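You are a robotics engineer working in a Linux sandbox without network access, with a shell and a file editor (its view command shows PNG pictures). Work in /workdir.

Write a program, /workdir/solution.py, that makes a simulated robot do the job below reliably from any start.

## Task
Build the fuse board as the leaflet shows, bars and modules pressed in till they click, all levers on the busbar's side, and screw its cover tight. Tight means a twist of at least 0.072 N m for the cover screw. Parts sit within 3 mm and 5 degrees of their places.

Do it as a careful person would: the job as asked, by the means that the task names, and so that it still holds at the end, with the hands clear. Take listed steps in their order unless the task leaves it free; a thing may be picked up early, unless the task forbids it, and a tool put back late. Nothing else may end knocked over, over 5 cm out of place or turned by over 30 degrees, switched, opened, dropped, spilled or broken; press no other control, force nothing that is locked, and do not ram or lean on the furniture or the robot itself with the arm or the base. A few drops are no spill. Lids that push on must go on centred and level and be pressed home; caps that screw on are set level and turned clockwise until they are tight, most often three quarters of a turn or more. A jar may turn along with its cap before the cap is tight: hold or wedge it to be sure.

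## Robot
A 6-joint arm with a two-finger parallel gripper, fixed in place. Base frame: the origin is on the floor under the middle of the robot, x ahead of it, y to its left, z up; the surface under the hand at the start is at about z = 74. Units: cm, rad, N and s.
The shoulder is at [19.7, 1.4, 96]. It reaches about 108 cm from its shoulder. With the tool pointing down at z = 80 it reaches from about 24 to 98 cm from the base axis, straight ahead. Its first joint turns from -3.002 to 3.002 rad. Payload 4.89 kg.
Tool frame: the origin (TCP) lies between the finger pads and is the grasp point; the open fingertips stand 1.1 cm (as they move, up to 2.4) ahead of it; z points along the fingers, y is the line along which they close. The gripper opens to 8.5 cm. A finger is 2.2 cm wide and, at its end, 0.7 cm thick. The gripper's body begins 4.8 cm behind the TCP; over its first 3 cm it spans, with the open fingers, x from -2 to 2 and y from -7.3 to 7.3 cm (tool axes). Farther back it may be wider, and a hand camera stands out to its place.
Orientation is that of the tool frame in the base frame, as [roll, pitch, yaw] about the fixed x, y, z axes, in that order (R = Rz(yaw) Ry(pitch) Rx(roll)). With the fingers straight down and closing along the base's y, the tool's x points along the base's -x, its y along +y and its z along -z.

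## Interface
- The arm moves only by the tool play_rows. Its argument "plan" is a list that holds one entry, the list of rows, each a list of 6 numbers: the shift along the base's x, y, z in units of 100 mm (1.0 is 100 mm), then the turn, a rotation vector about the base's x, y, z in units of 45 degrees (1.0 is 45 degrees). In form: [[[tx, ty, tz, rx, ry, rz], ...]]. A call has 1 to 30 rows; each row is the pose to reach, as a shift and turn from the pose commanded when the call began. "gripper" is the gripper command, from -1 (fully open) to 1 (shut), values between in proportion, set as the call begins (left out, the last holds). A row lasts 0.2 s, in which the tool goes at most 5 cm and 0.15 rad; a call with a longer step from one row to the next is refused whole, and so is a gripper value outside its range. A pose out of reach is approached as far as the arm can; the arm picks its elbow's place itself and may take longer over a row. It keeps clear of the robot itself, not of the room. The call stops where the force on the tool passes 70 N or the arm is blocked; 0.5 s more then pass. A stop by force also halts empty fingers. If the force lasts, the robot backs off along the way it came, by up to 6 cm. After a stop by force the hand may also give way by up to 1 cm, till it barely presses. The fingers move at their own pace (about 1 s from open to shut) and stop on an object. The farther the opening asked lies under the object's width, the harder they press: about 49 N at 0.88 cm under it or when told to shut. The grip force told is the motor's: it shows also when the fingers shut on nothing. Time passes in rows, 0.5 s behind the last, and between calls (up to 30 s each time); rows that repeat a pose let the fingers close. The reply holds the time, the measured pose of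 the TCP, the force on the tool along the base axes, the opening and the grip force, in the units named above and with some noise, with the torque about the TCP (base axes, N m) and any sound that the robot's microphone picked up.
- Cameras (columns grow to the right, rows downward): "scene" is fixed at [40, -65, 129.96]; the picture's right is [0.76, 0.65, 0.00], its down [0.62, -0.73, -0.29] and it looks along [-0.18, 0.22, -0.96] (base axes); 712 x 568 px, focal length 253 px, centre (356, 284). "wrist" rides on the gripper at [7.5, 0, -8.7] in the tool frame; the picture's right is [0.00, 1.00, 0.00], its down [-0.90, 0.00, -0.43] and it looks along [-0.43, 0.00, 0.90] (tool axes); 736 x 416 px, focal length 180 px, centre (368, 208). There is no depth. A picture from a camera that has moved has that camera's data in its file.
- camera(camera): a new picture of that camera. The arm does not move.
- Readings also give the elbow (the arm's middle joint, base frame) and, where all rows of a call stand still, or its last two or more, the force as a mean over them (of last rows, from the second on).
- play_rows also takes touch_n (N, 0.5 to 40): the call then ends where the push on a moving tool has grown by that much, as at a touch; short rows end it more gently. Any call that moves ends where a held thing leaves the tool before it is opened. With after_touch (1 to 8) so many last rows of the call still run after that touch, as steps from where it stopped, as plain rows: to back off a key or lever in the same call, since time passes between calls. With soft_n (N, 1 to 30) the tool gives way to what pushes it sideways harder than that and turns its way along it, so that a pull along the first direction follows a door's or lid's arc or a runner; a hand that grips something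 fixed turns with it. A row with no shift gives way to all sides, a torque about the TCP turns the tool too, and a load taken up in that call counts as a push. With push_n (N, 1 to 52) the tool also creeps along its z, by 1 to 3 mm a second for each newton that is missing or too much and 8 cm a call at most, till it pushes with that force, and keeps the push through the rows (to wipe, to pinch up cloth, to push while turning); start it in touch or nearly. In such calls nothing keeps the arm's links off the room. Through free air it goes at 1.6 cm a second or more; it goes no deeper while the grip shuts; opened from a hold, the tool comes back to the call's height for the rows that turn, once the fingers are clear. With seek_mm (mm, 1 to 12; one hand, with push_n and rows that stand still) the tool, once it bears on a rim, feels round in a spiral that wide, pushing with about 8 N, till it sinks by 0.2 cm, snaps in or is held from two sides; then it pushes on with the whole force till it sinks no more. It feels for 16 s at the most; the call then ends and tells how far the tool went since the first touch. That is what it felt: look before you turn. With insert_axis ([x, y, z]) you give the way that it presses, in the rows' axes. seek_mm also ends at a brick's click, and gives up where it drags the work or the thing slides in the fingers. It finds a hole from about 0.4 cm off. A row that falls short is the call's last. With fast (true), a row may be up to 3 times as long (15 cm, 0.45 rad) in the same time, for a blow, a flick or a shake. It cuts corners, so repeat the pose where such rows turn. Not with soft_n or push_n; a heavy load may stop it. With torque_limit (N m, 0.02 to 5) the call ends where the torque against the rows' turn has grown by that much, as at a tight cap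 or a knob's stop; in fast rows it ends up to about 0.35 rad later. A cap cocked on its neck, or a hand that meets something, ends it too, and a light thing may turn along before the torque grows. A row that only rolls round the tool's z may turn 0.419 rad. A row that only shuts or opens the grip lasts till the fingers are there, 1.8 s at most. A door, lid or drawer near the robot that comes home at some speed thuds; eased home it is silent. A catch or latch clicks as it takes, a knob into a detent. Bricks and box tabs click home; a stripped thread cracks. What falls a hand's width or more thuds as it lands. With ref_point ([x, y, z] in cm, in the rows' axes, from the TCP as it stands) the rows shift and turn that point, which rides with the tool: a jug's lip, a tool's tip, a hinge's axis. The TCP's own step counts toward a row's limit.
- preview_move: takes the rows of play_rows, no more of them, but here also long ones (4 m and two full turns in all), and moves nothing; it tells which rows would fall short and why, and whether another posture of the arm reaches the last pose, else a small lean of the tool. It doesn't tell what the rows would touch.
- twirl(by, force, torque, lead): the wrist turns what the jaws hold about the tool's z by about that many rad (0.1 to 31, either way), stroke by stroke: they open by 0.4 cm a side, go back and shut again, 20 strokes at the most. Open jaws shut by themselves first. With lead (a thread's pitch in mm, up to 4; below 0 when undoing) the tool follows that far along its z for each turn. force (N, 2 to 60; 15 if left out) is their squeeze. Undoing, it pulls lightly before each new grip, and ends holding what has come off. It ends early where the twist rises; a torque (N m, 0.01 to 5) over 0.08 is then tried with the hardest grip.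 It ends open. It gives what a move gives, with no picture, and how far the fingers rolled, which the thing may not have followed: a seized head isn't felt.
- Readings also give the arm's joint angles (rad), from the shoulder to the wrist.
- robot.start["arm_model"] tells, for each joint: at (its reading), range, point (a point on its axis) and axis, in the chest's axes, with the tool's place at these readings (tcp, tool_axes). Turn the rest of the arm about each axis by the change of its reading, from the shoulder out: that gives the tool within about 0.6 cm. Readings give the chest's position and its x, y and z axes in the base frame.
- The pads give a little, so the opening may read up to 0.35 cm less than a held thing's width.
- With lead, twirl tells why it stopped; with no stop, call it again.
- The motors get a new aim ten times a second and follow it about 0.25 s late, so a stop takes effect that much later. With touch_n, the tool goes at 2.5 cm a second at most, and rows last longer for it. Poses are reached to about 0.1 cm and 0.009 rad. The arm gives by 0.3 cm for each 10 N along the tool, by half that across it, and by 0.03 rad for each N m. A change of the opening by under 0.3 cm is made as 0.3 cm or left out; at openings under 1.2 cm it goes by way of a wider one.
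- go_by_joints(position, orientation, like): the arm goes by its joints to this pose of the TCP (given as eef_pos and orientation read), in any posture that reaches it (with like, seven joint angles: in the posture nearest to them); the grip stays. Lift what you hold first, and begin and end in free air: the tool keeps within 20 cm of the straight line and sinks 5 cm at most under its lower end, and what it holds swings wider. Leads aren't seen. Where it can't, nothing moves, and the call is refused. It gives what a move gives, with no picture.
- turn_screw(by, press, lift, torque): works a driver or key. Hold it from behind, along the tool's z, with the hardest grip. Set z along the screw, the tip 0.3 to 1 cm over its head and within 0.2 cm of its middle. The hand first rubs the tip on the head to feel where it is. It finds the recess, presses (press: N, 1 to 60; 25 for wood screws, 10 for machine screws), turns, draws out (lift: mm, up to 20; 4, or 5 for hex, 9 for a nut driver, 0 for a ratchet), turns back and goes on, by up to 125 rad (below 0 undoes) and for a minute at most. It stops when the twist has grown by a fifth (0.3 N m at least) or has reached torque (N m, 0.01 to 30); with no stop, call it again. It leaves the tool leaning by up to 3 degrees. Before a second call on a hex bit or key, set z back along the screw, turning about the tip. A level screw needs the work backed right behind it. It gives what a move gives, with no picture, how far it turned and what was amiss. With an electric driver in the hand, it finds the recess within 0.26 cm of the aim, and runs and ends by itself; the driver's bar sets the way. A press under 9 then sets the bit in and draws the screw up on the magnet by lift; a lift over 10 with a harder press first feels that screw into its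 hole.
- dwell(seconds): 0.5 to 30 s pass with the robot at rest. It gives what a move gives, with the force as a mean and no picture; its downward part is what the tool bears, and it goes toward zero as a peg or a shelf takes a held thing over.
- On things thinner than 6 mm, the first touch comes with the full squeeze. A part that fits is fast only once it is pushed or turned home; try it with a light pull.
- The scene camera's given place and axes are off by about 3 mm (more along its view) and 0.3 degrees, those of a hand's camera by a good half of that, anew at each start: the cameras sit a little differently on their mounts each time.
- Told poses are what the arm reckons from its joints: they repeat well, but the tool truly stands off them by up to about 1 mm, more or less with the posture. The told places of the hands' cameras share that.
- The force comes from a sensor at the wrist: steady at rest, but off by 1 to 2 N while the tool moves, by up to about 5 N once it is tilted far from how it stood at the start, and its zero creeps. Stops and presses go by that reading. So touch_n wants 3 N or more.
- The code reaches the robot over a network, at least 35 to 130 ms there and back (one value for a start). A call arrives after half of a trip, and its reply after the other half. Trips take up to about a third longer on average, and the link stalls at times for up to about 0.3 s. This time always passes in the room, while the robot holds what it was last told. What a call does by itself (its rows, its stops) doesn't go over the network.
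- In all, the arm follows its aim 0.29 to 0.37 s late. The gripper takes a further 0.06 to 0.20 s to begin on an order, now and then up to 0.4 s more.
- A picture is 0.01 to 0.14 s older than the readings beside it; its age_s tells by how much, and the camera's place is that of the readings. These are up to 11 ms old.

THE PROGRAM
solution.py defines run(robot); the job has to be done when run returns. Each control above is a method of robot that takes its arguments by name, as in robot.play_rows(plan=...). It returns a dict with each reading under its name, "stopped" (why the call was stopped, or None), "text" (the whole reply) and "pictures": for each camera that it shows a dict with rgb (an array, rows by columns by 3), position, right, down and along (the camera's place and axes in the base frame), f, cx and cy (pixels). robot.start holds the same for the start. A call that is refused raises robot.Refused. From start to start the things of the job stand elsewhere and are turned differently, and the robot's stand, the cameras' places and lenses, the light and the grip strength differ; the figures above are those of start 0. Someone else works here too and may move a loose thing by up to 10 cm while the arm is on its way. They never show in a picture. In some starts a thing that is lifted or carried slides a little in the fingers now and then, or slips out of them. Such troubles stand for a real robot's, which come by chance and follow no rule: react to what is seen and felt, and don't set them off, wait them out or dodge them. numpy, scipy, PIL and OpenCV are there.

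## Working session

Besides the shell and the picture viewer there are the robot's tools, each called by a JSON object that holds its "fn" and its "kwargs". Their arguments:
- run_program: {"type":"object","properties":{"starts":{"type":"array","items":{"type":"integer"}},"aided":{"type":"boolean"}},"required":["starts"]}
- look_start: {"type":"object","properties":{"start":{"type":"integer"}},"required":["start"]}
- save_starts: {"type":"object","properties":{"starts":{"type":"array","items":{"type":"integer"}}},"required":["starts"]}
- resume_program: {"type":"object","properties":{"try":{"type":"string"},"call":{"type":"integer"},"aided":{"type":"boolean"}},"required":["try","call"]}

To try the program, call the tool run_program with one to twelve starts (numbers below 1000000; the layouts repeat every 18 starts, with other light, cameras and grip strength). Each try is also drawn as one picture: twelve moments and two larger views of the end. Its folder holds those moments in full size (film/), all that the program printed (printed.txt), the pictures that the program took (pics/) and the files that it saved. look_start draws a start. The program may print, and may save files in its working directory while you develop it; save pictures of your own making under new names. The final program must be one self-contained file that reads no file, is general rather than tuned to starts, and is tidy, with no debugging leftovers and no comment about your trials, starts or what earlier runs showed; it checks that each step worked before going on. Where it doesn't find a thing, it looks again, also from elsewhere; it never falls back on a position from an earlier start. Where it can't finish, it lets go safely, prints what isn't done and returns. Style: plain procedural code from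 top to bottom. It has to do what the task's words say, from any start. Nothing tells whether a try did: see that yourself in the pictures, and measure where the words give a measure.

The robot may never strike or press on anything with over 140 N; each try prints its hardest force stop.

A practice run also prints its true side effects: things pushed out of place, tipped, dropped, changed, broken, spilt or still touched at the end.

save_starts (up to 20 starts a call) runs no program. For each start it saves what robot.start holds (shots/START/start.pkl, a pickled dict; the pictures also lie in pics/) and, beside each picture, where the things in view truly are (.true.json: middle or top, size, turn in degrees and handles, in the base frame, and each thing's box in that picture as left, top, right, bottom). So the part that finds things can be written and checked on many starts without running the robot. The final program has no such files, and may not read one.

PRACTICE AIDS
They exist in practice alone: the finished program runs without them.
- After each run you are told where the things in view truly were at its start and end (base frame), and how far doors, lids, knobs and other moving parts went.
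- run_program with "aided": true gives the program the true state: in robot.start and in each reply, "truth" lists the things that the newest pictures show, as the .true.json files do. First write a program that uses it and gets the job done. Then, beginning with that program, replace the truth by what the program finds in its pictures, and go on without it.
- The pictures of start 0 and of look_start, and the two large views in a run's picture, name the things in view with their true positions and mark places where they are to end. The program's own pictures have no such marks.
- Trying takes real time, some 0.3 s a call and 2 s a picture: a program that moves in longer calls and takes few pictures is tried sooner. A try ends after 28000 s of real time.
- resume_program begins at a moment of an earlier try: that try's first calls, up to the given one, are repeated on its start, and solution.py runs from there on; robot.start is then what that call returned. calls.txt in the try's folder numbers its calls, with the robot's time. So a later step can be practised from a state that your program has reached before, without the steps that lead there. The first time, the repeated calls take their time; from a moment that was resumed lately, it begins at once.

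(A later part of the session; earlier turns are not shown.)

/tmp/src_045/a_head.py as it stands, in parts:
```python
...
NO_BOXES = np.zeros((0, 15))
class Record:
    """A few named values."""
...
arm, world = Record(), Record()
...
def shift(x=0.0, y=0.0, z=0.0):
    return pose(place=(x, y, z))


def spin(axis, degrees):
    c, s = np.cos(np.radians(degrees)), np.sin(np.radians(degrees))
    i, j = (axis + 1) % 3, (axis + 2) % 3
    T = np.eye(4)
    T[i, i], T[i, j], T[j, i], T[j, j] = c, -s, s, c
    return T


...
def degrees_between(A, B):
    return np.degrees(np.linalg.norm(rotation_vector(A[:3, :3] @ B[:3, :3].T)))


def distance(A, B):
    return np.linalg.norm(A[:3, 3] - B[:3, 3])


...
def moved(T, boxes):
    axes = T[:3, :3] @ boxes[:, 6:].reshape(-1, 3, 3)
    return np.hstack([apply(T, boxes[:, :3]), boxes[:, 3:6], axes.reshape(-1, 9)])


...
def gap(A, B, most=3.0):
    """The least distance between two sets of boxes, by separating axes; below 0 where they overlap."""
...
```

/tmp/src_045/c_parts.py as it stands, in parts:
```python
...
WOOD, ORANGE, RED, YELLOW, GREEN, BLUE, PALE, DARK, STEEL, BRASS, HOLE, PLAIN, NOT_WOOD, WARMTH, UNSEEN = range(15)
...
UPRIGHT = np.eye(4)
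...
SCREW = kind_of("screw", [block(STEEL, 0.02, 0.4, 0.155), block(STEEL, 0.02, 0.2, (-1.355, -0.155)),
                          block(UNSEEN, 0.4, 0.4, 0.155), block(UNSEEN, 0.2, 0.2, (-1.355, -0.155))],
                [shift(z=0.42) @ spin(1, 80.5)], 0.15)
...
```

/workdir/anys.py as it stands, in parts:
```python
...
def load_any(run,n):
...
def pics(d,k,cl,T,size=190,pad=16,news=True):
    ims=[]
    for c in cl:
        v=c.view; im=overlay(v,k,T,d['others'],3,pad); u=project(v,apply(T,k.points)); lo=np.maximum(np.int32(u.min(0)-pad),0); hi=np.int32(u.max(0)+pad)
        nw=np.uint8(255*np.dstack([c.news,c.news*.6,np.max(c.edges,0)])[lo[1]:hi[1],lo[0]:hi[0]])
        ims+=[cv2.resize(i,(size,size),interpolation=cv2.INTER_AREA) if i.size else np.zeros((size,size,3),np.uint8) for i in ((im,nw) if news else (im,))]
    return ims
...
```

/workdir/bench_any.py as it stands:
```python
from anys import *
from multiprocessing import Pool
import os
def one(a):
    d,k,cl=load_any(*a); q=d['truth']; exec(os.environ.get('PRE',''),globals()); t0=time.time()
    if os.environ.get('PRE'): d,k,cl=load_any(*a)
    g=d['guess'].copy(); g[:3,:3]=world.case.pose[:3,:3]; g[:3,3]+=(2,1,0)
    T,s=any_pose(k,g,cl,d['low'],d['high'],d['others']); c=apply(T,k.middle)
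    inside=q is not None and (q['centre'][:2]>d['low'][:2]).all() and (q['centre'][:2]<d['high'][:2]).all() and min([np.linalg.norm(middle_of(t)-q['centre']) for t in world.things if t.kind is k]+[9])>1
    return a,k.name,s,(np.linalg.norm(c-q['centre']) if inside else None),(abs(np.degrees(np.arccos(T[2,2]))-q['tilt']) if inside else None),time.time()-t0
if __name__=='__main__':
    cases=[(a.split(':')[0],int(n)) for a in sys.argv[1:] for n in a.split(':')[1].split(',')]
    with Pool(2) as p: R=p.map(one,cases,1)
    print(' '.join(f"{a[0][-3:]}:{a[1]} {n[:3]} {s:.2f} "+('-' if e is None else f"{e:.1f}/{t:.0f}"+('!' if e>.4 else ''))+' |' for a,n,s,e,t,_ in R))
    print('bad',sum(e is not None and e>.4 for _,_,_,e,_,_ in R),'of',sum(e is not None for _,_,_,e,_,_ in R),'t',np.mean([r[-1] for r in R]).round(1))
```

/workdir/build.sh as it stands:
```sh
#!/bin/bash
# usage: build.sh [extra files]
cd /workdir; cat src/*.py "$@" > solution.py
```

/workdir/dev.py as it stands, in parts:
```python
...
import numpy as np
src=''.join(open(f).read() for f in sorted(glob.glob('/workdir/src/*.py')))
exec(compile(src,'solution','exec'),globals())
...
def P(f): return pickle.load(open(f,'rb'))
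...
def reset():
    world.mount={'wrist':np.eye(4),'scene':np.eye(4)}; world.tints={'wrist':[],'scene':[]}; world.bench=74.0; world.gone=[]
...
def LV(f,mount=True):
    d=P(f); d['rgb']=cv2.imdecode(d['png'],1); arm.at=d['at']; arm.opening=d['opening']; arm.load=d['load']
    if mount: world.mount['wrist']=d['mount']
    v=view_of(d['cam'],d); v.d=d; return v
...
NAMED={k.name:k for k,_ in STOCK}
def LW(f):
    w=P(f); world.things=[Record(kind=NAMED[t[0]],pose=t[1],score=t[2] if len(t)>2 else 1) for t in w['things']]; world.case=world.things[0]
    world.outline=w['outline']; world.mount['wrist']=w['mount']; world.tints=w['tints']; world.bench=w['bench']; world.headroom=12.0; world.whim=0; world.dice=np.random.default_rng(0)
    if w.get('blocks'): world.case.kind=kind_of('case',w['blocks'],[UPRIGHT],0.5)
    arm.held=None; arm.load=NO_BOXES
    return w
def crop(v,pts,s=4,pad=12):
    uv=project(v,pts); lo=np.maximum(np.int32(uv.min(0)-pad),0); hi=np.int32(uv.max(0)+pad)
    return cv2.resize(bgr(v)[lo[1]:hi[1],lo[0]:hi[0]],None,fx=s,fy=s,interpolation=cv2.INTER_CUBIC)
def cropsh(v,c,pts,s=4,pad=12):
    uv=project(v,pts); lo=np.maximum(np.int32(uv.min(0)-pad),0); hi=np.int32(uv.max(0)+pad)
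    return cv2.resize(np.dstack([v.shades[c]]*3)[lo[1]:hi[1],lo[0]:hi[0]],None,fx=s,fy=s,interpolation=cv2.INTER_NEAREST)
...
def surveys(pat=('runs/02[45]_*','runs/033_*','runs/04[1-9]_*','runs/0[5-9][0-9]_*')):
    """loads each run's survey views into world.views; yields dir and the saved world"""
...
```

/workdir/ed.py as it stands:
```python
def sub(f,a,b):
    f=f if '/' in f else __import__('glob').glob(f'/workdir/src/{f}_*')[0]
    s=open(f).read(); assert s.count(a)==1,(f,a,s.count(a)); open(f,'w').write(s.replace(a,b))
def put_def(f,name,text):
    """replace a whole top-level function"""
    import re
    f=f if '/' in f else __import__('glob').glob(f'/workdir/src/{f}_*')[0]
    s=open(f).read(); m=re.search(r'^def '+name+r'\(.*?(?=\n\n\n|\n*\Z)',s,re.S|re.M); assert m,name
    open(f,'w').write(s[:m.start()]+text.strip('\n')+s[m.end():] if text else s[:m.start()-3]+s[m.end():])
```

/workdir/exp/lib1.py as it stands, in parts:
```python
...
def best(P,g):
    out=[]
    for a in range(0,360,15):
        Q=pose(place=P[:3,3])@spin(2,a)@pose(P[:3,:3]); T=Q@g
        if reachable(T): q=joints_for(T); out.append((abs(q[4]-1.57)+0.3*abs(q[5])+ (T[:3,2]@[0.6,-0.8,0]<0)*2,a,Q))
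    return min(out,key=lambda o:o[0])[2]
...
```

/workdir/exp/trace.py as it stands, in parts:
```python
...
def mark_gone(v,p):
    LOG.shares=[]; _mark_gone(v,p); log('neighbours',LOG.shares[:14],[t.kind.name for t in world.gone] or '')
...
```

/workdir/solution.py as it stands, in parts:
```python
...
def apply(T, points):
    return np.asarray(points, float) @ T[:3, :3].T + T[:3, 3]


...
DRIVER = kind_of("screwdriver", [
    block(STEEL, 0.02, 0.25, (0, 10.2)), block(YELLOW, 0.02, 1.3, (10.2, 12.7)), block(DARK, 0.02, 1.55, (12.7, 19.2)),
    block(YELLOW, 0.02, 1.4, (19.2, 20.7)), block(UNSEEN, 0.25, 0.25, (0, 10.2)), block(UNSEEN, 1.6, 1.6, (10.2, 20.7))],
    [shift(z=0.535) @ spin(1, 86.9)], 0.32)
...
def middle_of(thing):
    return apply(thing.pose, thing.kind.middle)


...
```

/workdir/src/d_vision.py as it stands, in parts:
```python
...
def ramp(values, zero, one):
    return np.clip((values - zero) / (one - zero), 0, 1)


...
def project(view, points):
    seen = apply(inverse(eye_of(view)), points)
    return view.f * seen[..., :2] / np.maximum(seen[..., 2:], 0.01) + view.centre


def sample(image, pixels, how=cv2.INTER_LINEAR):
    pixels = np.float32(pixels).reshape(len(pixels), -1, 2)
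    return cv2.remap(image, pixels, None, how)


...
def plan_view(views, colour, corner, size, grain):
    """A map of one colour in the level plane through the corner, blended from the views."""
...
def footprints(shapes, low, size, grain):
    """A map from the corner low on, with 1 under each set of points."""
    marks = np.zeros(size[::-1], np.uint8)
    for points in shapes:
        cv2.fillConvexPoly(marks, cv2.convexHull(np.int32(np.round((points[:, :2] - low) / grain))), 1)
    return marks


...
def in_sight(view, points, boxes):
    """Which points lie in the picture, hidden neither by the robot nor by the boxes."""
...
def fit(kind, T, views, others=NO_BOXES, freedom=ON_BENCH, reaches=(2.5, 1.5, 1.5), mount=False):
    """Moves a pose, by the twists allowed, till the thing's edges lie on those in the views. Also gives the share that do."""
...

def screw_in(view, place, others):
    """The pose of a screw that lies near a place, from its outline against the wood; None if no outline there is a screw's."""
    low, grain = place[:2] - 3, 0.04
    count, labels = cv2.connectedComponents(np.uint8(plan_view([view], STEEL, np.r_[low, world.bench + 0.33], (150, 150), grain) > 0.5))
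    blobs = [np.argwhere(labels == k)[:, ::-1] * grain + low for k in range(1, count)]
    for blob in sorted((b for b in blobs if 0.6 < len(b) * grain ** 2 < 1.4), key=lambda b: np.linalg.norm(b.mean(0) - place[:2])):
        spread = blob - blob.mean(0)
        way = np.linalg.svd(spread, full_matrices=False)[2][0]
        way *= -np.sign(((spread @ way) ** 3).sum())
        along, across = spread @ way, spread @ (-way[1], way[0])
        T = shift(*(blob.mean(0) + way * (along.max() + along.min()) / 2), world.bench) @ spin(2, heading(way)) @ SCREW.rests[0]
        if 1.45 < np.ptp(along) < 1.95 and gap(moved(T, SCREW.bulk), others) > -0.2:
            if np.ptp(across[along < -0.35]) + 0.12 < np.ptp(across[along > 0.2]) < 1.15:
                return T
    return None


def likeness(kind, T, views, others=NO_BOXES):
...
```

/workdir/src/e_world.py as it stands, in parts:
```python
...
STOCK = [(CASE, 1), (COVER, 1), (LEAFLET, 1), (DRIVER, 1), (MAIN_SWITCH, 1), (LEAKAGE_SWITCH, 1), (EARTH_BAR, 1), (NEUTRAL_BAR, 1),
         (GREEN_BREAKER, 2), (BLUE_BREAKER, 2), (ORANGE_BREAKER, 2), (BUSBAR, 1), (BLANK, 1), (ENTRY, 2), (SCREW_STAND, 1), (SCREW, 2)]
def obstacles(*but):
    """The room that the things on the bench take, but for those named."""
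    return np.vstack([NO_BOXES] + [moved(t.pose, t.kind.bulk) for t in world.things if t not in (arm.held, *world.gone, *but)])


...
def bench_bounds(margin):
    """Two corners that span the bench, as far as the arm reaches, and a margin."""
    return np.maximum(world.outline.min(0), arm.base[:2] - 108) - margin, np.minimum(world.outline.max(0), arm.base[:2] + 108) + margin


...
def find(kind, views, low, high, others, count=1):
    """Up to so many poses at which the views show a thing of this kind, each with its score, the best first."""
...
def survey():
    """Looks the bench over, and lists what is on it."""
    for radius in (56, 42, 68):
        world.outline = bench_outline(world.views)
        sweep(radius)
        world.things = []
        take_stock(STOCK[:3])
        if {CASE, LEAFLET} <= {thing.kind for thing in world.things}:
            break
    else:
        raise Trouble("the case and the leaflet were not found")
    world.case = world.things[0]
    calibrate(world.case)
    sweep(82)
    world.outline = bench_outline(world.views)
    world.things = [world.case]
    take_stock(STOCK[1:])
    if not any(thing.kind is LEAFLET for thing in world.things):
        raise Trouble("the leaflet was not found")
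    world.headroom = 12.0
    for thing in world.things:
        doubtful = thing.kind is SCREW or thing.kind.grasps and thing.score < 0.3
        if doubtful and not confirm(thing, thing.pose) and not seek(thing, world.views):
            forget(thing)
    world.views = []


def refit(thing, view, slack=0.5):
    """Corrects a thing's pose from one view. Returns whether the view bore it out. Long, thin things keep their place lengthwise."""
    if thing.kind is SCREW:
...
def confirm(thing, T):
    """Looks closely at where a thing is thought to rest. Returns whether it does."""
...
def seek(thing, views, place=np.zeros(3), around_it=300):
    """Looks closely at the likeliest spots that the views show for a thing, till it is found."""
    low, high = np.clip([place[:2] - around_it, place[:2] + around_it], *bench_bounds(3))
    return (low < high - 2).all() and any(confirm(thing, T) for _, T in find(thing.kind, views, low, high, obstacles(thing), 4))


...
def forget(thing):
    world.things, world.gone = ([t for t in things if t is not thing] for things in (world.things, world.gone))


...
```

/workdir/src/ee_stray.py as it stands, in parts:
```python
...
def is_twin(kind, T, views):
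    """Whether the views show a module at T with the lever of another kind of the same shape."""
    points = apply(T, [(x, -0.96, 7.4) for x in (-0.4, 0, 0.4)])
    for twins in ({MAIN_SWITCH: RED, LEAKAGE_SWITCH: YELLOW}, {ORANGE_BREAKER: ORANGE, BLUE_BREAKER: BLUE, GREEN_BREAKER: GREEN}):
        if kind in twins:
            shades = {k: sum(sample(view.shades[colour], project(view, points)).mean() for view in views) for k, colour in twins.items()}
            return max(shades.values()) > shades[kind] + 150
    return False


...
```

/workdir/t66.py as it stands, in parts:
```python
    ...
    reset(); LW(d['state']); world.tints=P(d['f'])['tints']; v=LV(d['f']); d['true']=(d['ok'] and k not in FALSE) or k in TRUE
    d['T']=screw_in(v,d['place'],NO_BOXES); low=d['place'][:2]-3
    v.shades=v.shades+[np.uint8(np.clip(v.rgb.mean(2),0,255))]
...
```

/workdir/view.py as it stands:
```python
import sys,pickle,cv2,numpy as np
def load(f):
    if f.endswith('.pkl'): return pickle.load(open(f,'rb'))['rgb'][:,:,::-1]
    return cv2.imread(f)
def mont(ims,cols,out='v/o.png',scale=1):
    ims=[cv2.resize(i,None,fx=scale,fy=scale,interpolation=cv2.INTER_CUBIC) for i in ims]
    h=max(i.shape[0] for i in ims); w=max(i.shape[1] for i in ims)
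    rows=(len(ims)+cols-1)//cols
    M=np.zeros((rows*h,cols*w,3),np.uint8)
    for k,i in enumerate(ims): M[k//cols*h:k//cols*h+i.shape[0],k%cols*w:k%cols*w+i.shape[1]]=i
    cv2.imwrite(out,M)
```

```bash
cd /workdir && cat > /tmp/e.py <<'EOF'
import sys; sys.path.insert(0,'/workdir')
from ed import *
put_def('d','screw_in','''def screw_in(view, place, others):
    """The pose of a screw that lies near a place, from its outline against the wood; None if no outline there is a screw's.
    Unlike a smear of paint, a screw has darker wood about it."""
    low, grain, fits = place[:2] - 3.6, 0.04, []
    steel, grid = plan_view([view], STEEL, np.r_[low, world.bench + 0.33], (180, 180), grain), (np.indices((61, 61)).T - 30) * grain
    for yaw in range(0, 360, 4):
        x, y = np.moveaxis(grid @ spin(2, yaw)[:2, :2], -1, 0)
        off = np.minimum(0.36 * (np.hypot((x - 0.5) / 0.34, y / 0.42) - 1), np.maximum(abs(x + 0.2) - 0.56, abs(y) - 0.23))
        inside, ring = ramp(off, 0.04, -0.04), ramp(off, -0.04, 0.04) * ramp(off, 0.24, 0.16)
        _, score, _, cell = cv2.minMaxLoc(cv2.filter2D(steel, -1, inside / inside.sum() - ring / ring.sum())[30:-30, 30:-30])
        fits.append((score, low + grain * np.add(cell, 30), yaw, off < 0.2))
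    for score, middle, yaw, near in sorted(fits, key=lambda f: -f[0]):
        T = shift(*middle, world.bench) @ spin(2, yaw) @ SCREW.rests[0]
        light = sample(view.rgb, project(view, np.dstack([grid + middle, np.full(near.shape, world.bench + 0.33)]))).mean(2)
        if score > 0.61 and np.percentile(light[near], 15) < 0.92 * np.median(light) and gap(moved(T, SCREW.bulk), others) > -0.2:
            return T
    return None''')
EOF
python /tmp/e.py; cat > t68.py <<'EOF'
from dev import *
D=P('screwmaps.pkl'); E=[]
for k,d in enumerate(D):
    reset(); LW(d['state']); world.tints=P(d['f'])['tints']; v=LV(d['f']); t0=time.time(); T=screw_in(v,d['place'],NO_BOXES)
    if (T is not None)!=d['true']: print('wrong',k,d['true'])
    if T is not None and d['T'] is not None: E.append((distance(T,d['T']),degrees_between(T,d['T'])))
print(np.max(E,0),time.time()-t0)
ims=[]
for dr,w in surveys(('runs/043_start103',)):
    p=np.array([79.5,10.4,74.3]); box=p+np.array([[-5,-5,0],[5,5,0],[5,-5,0],[-5,5,0]])
    for v in sorted(world.views,key=lambda v:-sample(v.weight,project(v,p[None]))[0,0])[:3]:
        print(sample(v.weight,project(v,p[None]))[0,0]); ims+=[cv2.resize(i,(200,200)) for i in (crop(v,box,3,2),cropsh(v,STEEL,box,3,2))]
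mont(ims,6)
EOF
python t68.py
```

```text
wrong 11 False
[0.05425395 3.06733508] 0.13638877868652344
0.111984484
0.015205677
0.007841805
```

View /workdir/v/o.png

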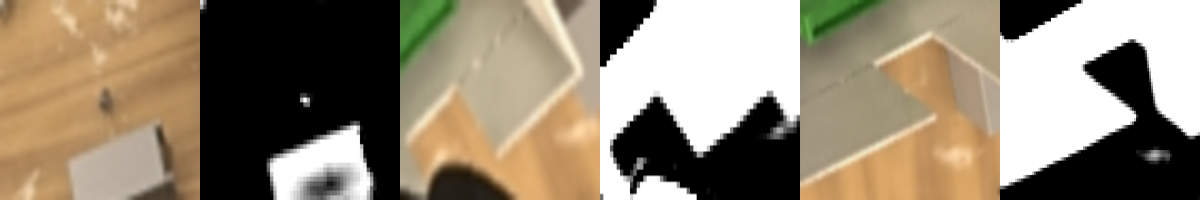

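```bash
cd /workdir && cat > t69.py <<'EOF'
from dev import *
for f in sorted(glob.glob('runs/043_start103/view_*'))[:17]:
    d=P(f); print(f[-7:-4],np.round(d['position']),d['at'][:3,2].round(2),end=' | ')
print()
for dr,w in surveys(('runs/04[35]_*',)):
    low,high=bench_bounds(0); size=tuple(np.int32(high-low).tolist()); best=0
    for v in world.views:
        v.shades=[np.uint8(np.clip(v.weight*100,0,255))]; w0=v.weight; v.weight=np.ones_like(w0); best=np.maximum(best,plan_view([v],0,np.r_[low,74],size,1.0)*2.55); v.weight=w0
    m=cv2.erode(footprints([world.outline],low,size,1.0),None,iterations=3)>0
    j,i=np.nonzero(m); far=np.hypot(i+low[0]-arm.base[0],j+low[1]-arm.base[1])<97
    b=best[m][far]; print(dr[-3:],len(world.views),np.percentile(b,[0,2,10,50]).round(2),end=' | ')
EOF
python t69.py
```

```text
001 [ 61. -41. 108.] [-0.  0. -1.] | 002 [ 46. -55. 108.] [-0.  0. -1.] | 003 [ 39. -39. 108.] [ 0.15 -0.06 -0.99] | 004 [ 73. -11. 102.] [ 0.  0. -1.] | 005 [61. -9. 99.] [ 0.49 -0.08 -0.87] | 006 [75.  0. 99.] [-0.07 -0.47 -0.88] | 007 [ 71. -22.  99.] [ 0.08  0.46 -0.88] | 008 [ 67. -10. 101.] [ 0.26 -0.04 -0.97] | 009 [ 82. -19. 108.] [ 0.09 -0.13 -0.99] | 010 [ 78. -37. 108.] [-0.06 -0.14 -0.99] | 011 [ 67. -55. 108.] [-0.11 -0.12 -0.99] | 012 [ 41. -71. 108.] [ 0.15 -0.01 -0.99] | 013 [ 94.  21. 100.] [ 0.    0.16 -0.99] | 014 [ 29. -27.  98.] [ 0.14 -0.08 -0.99] | 015 [67. 13. 96.] [ 0.09  0.13 -0.99] | 016 [66. 15. 97.] [ 0.14  0.06 -0.99] | 017 [76. 14. 94.] [-0.01  0.16 -0.99] | 
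102 14 [0.42 0.51 0.58 0.75] | 103 9 [0.04 0.07 0.11 0.6 ] | 104 14 [0.42 0.51 0.58 0.74] | 105 14 [0.42 0.51 0.59 0.74] | 108 12 [0.42 0.5  0.57 0.74] | 109 23 [0.12 0.19 0.31 0.77] | 110 14 [0.43 0.51 0.58 0.74] | 111 11 [0.42 0.49 0.57 0.73] | 112 14 [0.43 0.51 0.58 0.74] | 113 14 [0.43 0.51 0.58 0.74] | 114 14 [0.42 0.51 0.58 0.74] | 115 14 [0.25 0.48 0.57 0.74] | 116 14 [0.42 0.51 0.58 0.74] | 117 14 [0.42 0.5  0.58 0.74] | 118 12 [0.41 0.49 0.57 0.73] | 119 14 [0.42 0.51 0.58 0.74] | 
```

```bash
cd /workdir && cat > /tmp/e.py <<'EOF'
import sys; sys.path.insert(0,'/workdir')
from ed import *
E='/workdir/src/e_world.py'
sub(E,'''            forget(thing)
    world.views = []
''','''            forget(thing)
    for kind, count in STOCK:
        missing = count - sum(thing.kind is kind for thing in world.things) if kind.grasps else 0
        world.things += filter(seek_everywhere, [Record(kind=kind, pose=UPRIGHT) for _ in range(missing)])
    world.views = []
''')
sub(E,'''    return (low < high - 2).all() and any(confirm(thing, T) for _, T in find(thing.kind, views, low, high, obstacles(thing), 4))''',
'''    count = 8 if thing.kind is SCREW and around_it > 30 else 4
    return (low < high - 2).all() and any(confirm(thing, T) for _, T in find(thing.kind, views, low, high, obstacles(thing), count))''')
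EOF
python /tmp/e.py; for r in 110 114 117; do grep "DONE" runs/045_start$r/log.txt | awk '{print $1,$(NF-4),$(NF-2),$NF}' | tr '\n' '|'; echo; ls runs/045_start$r/view_* | wc -l; done; df -h /workdir | tail -1; du -sh runs
```

```text
42 121 307 45|90 210 379 49|187 432 668 63|274 634 959 77|314 722 1041 78|352 813 1123 80|445 1020 1338 84|535 1233 1551 88|580 1331 1659 89|623 1421 1750 91|668 1518 1864 93|712 1619 1963 95|755 1775 2485 135|797 1867 2570 137|862 2015 2707 139|904 2108 2802 141|973 2277 2943 143|1053 2473 3110 149|1215 3167 3990 154|1243 3231 4042 154|
201
42 120 328 48|132 328 622 67|253 650 1001 82|341 856 1190 86|381 947 1285 88|420 1038 1379 89|466 1134 1476 91|537 1305 1648 93|581 1401 1748 95|624 1496 1856 97|669 1592 1959 99|716 1729 2478 139|763 1828 2575 141|856 2033 2752 146|919 2177 2875 148|959 2265 2965 150|1029 2431 3106 152|1115 2629 3289 154|1285 3342 4255 158|1338 3454 4337 161|
216
44 130 304 49|227 535 935 70|341 830 1198 81|406 989 1360 85|446 1085 1451 86|486 1188 1554 88|554 1347 1718 90|626 1516 1893 92|817 2055 2772 167|863 2156 2863 169|1077 2693 3330 204|1146 2873 3480 218|1501 3800 4265 290|1543 3896 4352 292|1607 4051 4476 294|1649 4144 4575 296|1694 4255 4679 298|1764 4431 4838 299|1944 5181 5856 304|1971 5246 5898 305|
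371
/dev/vda        252G   12G   70G  14% /
9.4G	runs
```

```bash
cd /workdir && timeout 500 python bench_any.py $(cat cases.txt)
```

```text
102:1 bus 0.34 0.9/16! | 102:3 bus 0.31 0.9/16! | 102:7 bus 0.33 1.1/16! | 103:1 cab 0.00 - | 103:2 bus 0.52 0.1/3 | 104:1 neu 1.00 0.1/5 | 104:3 ear 0.75 0.1/2 | 104:4 ear 0.52 0.6/104! | 104:5 ear 0.49 0.1/1 | 104:7 ear 0.00 - | 104:9 ora 0.60 0.1/0 | 104:11 ora 0.00 - | 104:12 ora -0.03 - | 104:13 ora 0.18 - | 104:16 ora 0.06 - | 104:18 ora 0.05 - | 105:1 bus 0.56 0.1/1 | 105:3 neu 1.18 0.1/2 | 105:5 cab 0.17 4.4/28! | 105:7 cab 0.13 5.0/40! | 105:8 cab 0.14 5.6/100! | 105:9 cab 0.14 5.7/59! | 105:10 cab 0.00 23.7/51! | 105:11 cab 0.10 - | 105:13 cab 0.21 0.1/2 | 105:14 cab 0.73 0.1/5 | 105:16 blu 0.62 0.1/0 | 105:18 blu 0.76 0.1/0 | 105:20 bla 0.23 - |
bad 9 of 20 t 7.5
```

```bash
cd /workdir && ./build.sh && (python -m pyflakes solution.py 2>/dev/null || python - <<'EOF'
import ast,builtins
t=ast.parse(open('solution.py').read()); names={n.id for n in ast.walk(t) if isinstance(n,ast.Name) and isinstance(n.ctx,ast.Load)}
defs={n.id for n in ast.walk(t) if isinstance(n,ast.Name) and not isinstance(n.ctx,ast.Load)}|{n.name for n in ast.walk(t) if isinstance(n,(ast.FunctionDef,ast.ClassDef,ast.ExceptHandler))}|{a.arg for a in ast.walk(t) if isinstance(a,ast.arg)}|{(a.asname or a.name) for a in ast.walk(t) if isinstance(a,ast.alias)}
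print('undefined',names-defs-set(dir(builtins))); print('unused',{n.name for n in t.body if isinstance(n,ast.FunctionDef)}-names)
EOF
) ; cat > t70.py <<'EOF'
from anys import *
dr='045_start117'
for n in range(1,9):
    try: d,k,cl=load_any(dr,n)
    except Exception as e: print(n,e); continue
    V_=[c.view for c in cl]; q=[q for v in V_ for q in v.d['truth']]; c=apply(d['T'],k.middle); q=min(q,key=lambda q:np.linalg.norm(q['centre']-c))
    print(n,k.name,round(float(d['score']),2),'is',q['name'],round(np.linalg.norm(q['centre']-c),1),'twin',is_twin(k,d['T'],V_))
    world.things=[Record(kind=NAMED[a],pose=T) for a,T in V_[0].d['things']]; world.gone=[]; mark_gone(V_,c); print('   gone',[(t.kind.name,round(min(np.linalg.norm(q['centre']-middle_of(t)) for v in V_ for q in v.d['truth'] if t.kind.name in q['name']),1)) for t in world.gone if t.kind is not DRIVER])
EOF
python t70.py; ./build.sh exp/trace.py; python -c "import solution"
```

```text
undefined set()
unused {'run'}
1 orange lever breaker 0.08 is blue lever breaker 4.9 twin False
   gone []
2 orange lever breaker 0.62 is blue lever breaker 0.1 twin False
   gone []
3 green lever breaker 0.08 is blue lever breaker 6.6 twin False
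   gone []
4 green lever breaker 1.18 is orange lever breaker 0.1 twin True
   gone []
5 orange lever breaker 0.56 is blue lever breaker 0.2 twin True
   gone []
6 blue lever breaker 0.0 is cable entry 17.0 twin False
   gone []
7 blue lever breaker 0.71 is green lever breaker 0.1 twin True
   gone []
8 green lever breaker 0.0 is cable entry 18.0 twin False
   gone []
```

```bash
cd /workdir && cat > t70.py <<'EOF'
from anys import *
dr='045_start117'; ims=[]
for n in (2,4,5,7):
    d,k,cl=load_any(dr,n); T=d['T']
    V_=[c.view for c in cl]; c=apply(T,k.middle)
    pts=apply(T, [(x, -0.96, 7.4) for x in (-0.4, 0, 0.4)])
    print(n,k.name,[[int(sample(v.shades[col], project(v, pts)).mean()) for v in V_] for col in (ORANGE,BLUE,GREEN)])
    world.things=[Record(kind=NAMED[a],pose=T) for a,T in V_[0].d['things']]
    for t in world.things:
        e=min([np.linalg.norm(q['centre']-middle_of(t)) for v in V_ for q in v.d['truth'] if t.kind.name in q['name']]+[99])
        if 1<e<99 and t.kind.grasps and t.kind is not SCREW:
            o=obstacles(t); print('   stale',t.kind.name,round(e,1),'dist',np.linalg.norm(middle_of(t)-c).round(),[round(in_sight(v,apply(t.pose,t.kind.points),o).mean(),2) for v in V_],round(fit(t.kind,t.pose,V_,o)[1],2))
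    if n==2: ims=pics(d,k,cl,T,200,24,False)
mont(ims,4)
EOF
python t70.py
```

```text
2 orange lever breaker [[0, 0, 0, 0], [62, 76, 0, 0], [0, 0, 0, 0]]
4 green lever breaker [[255, 255, 255, 255], [0, 0, 0, 0], [0, 0, 0, 0]]
5 orange lever breaker [[0, 0, 0, 0], [255, 255, 0, 0], [0, 0, 0, 0]]
7 blue lever breaker [[0, 0, 0, 0], [0, 0, 0, 0], [208, 255, 204, 255]]
```

View /workdir/v/o.png

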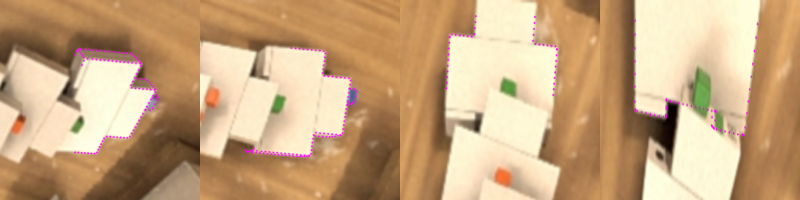

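```bash
cd /workdir && sed -i 's/shades\[kind\] + 150/shades[kind] + 80/' src/ee_stray.py && ./build.sh exp/trace.py && python -c "import solution" && rm -rf runs/0[0-1]*
```

```text
(no output)
```

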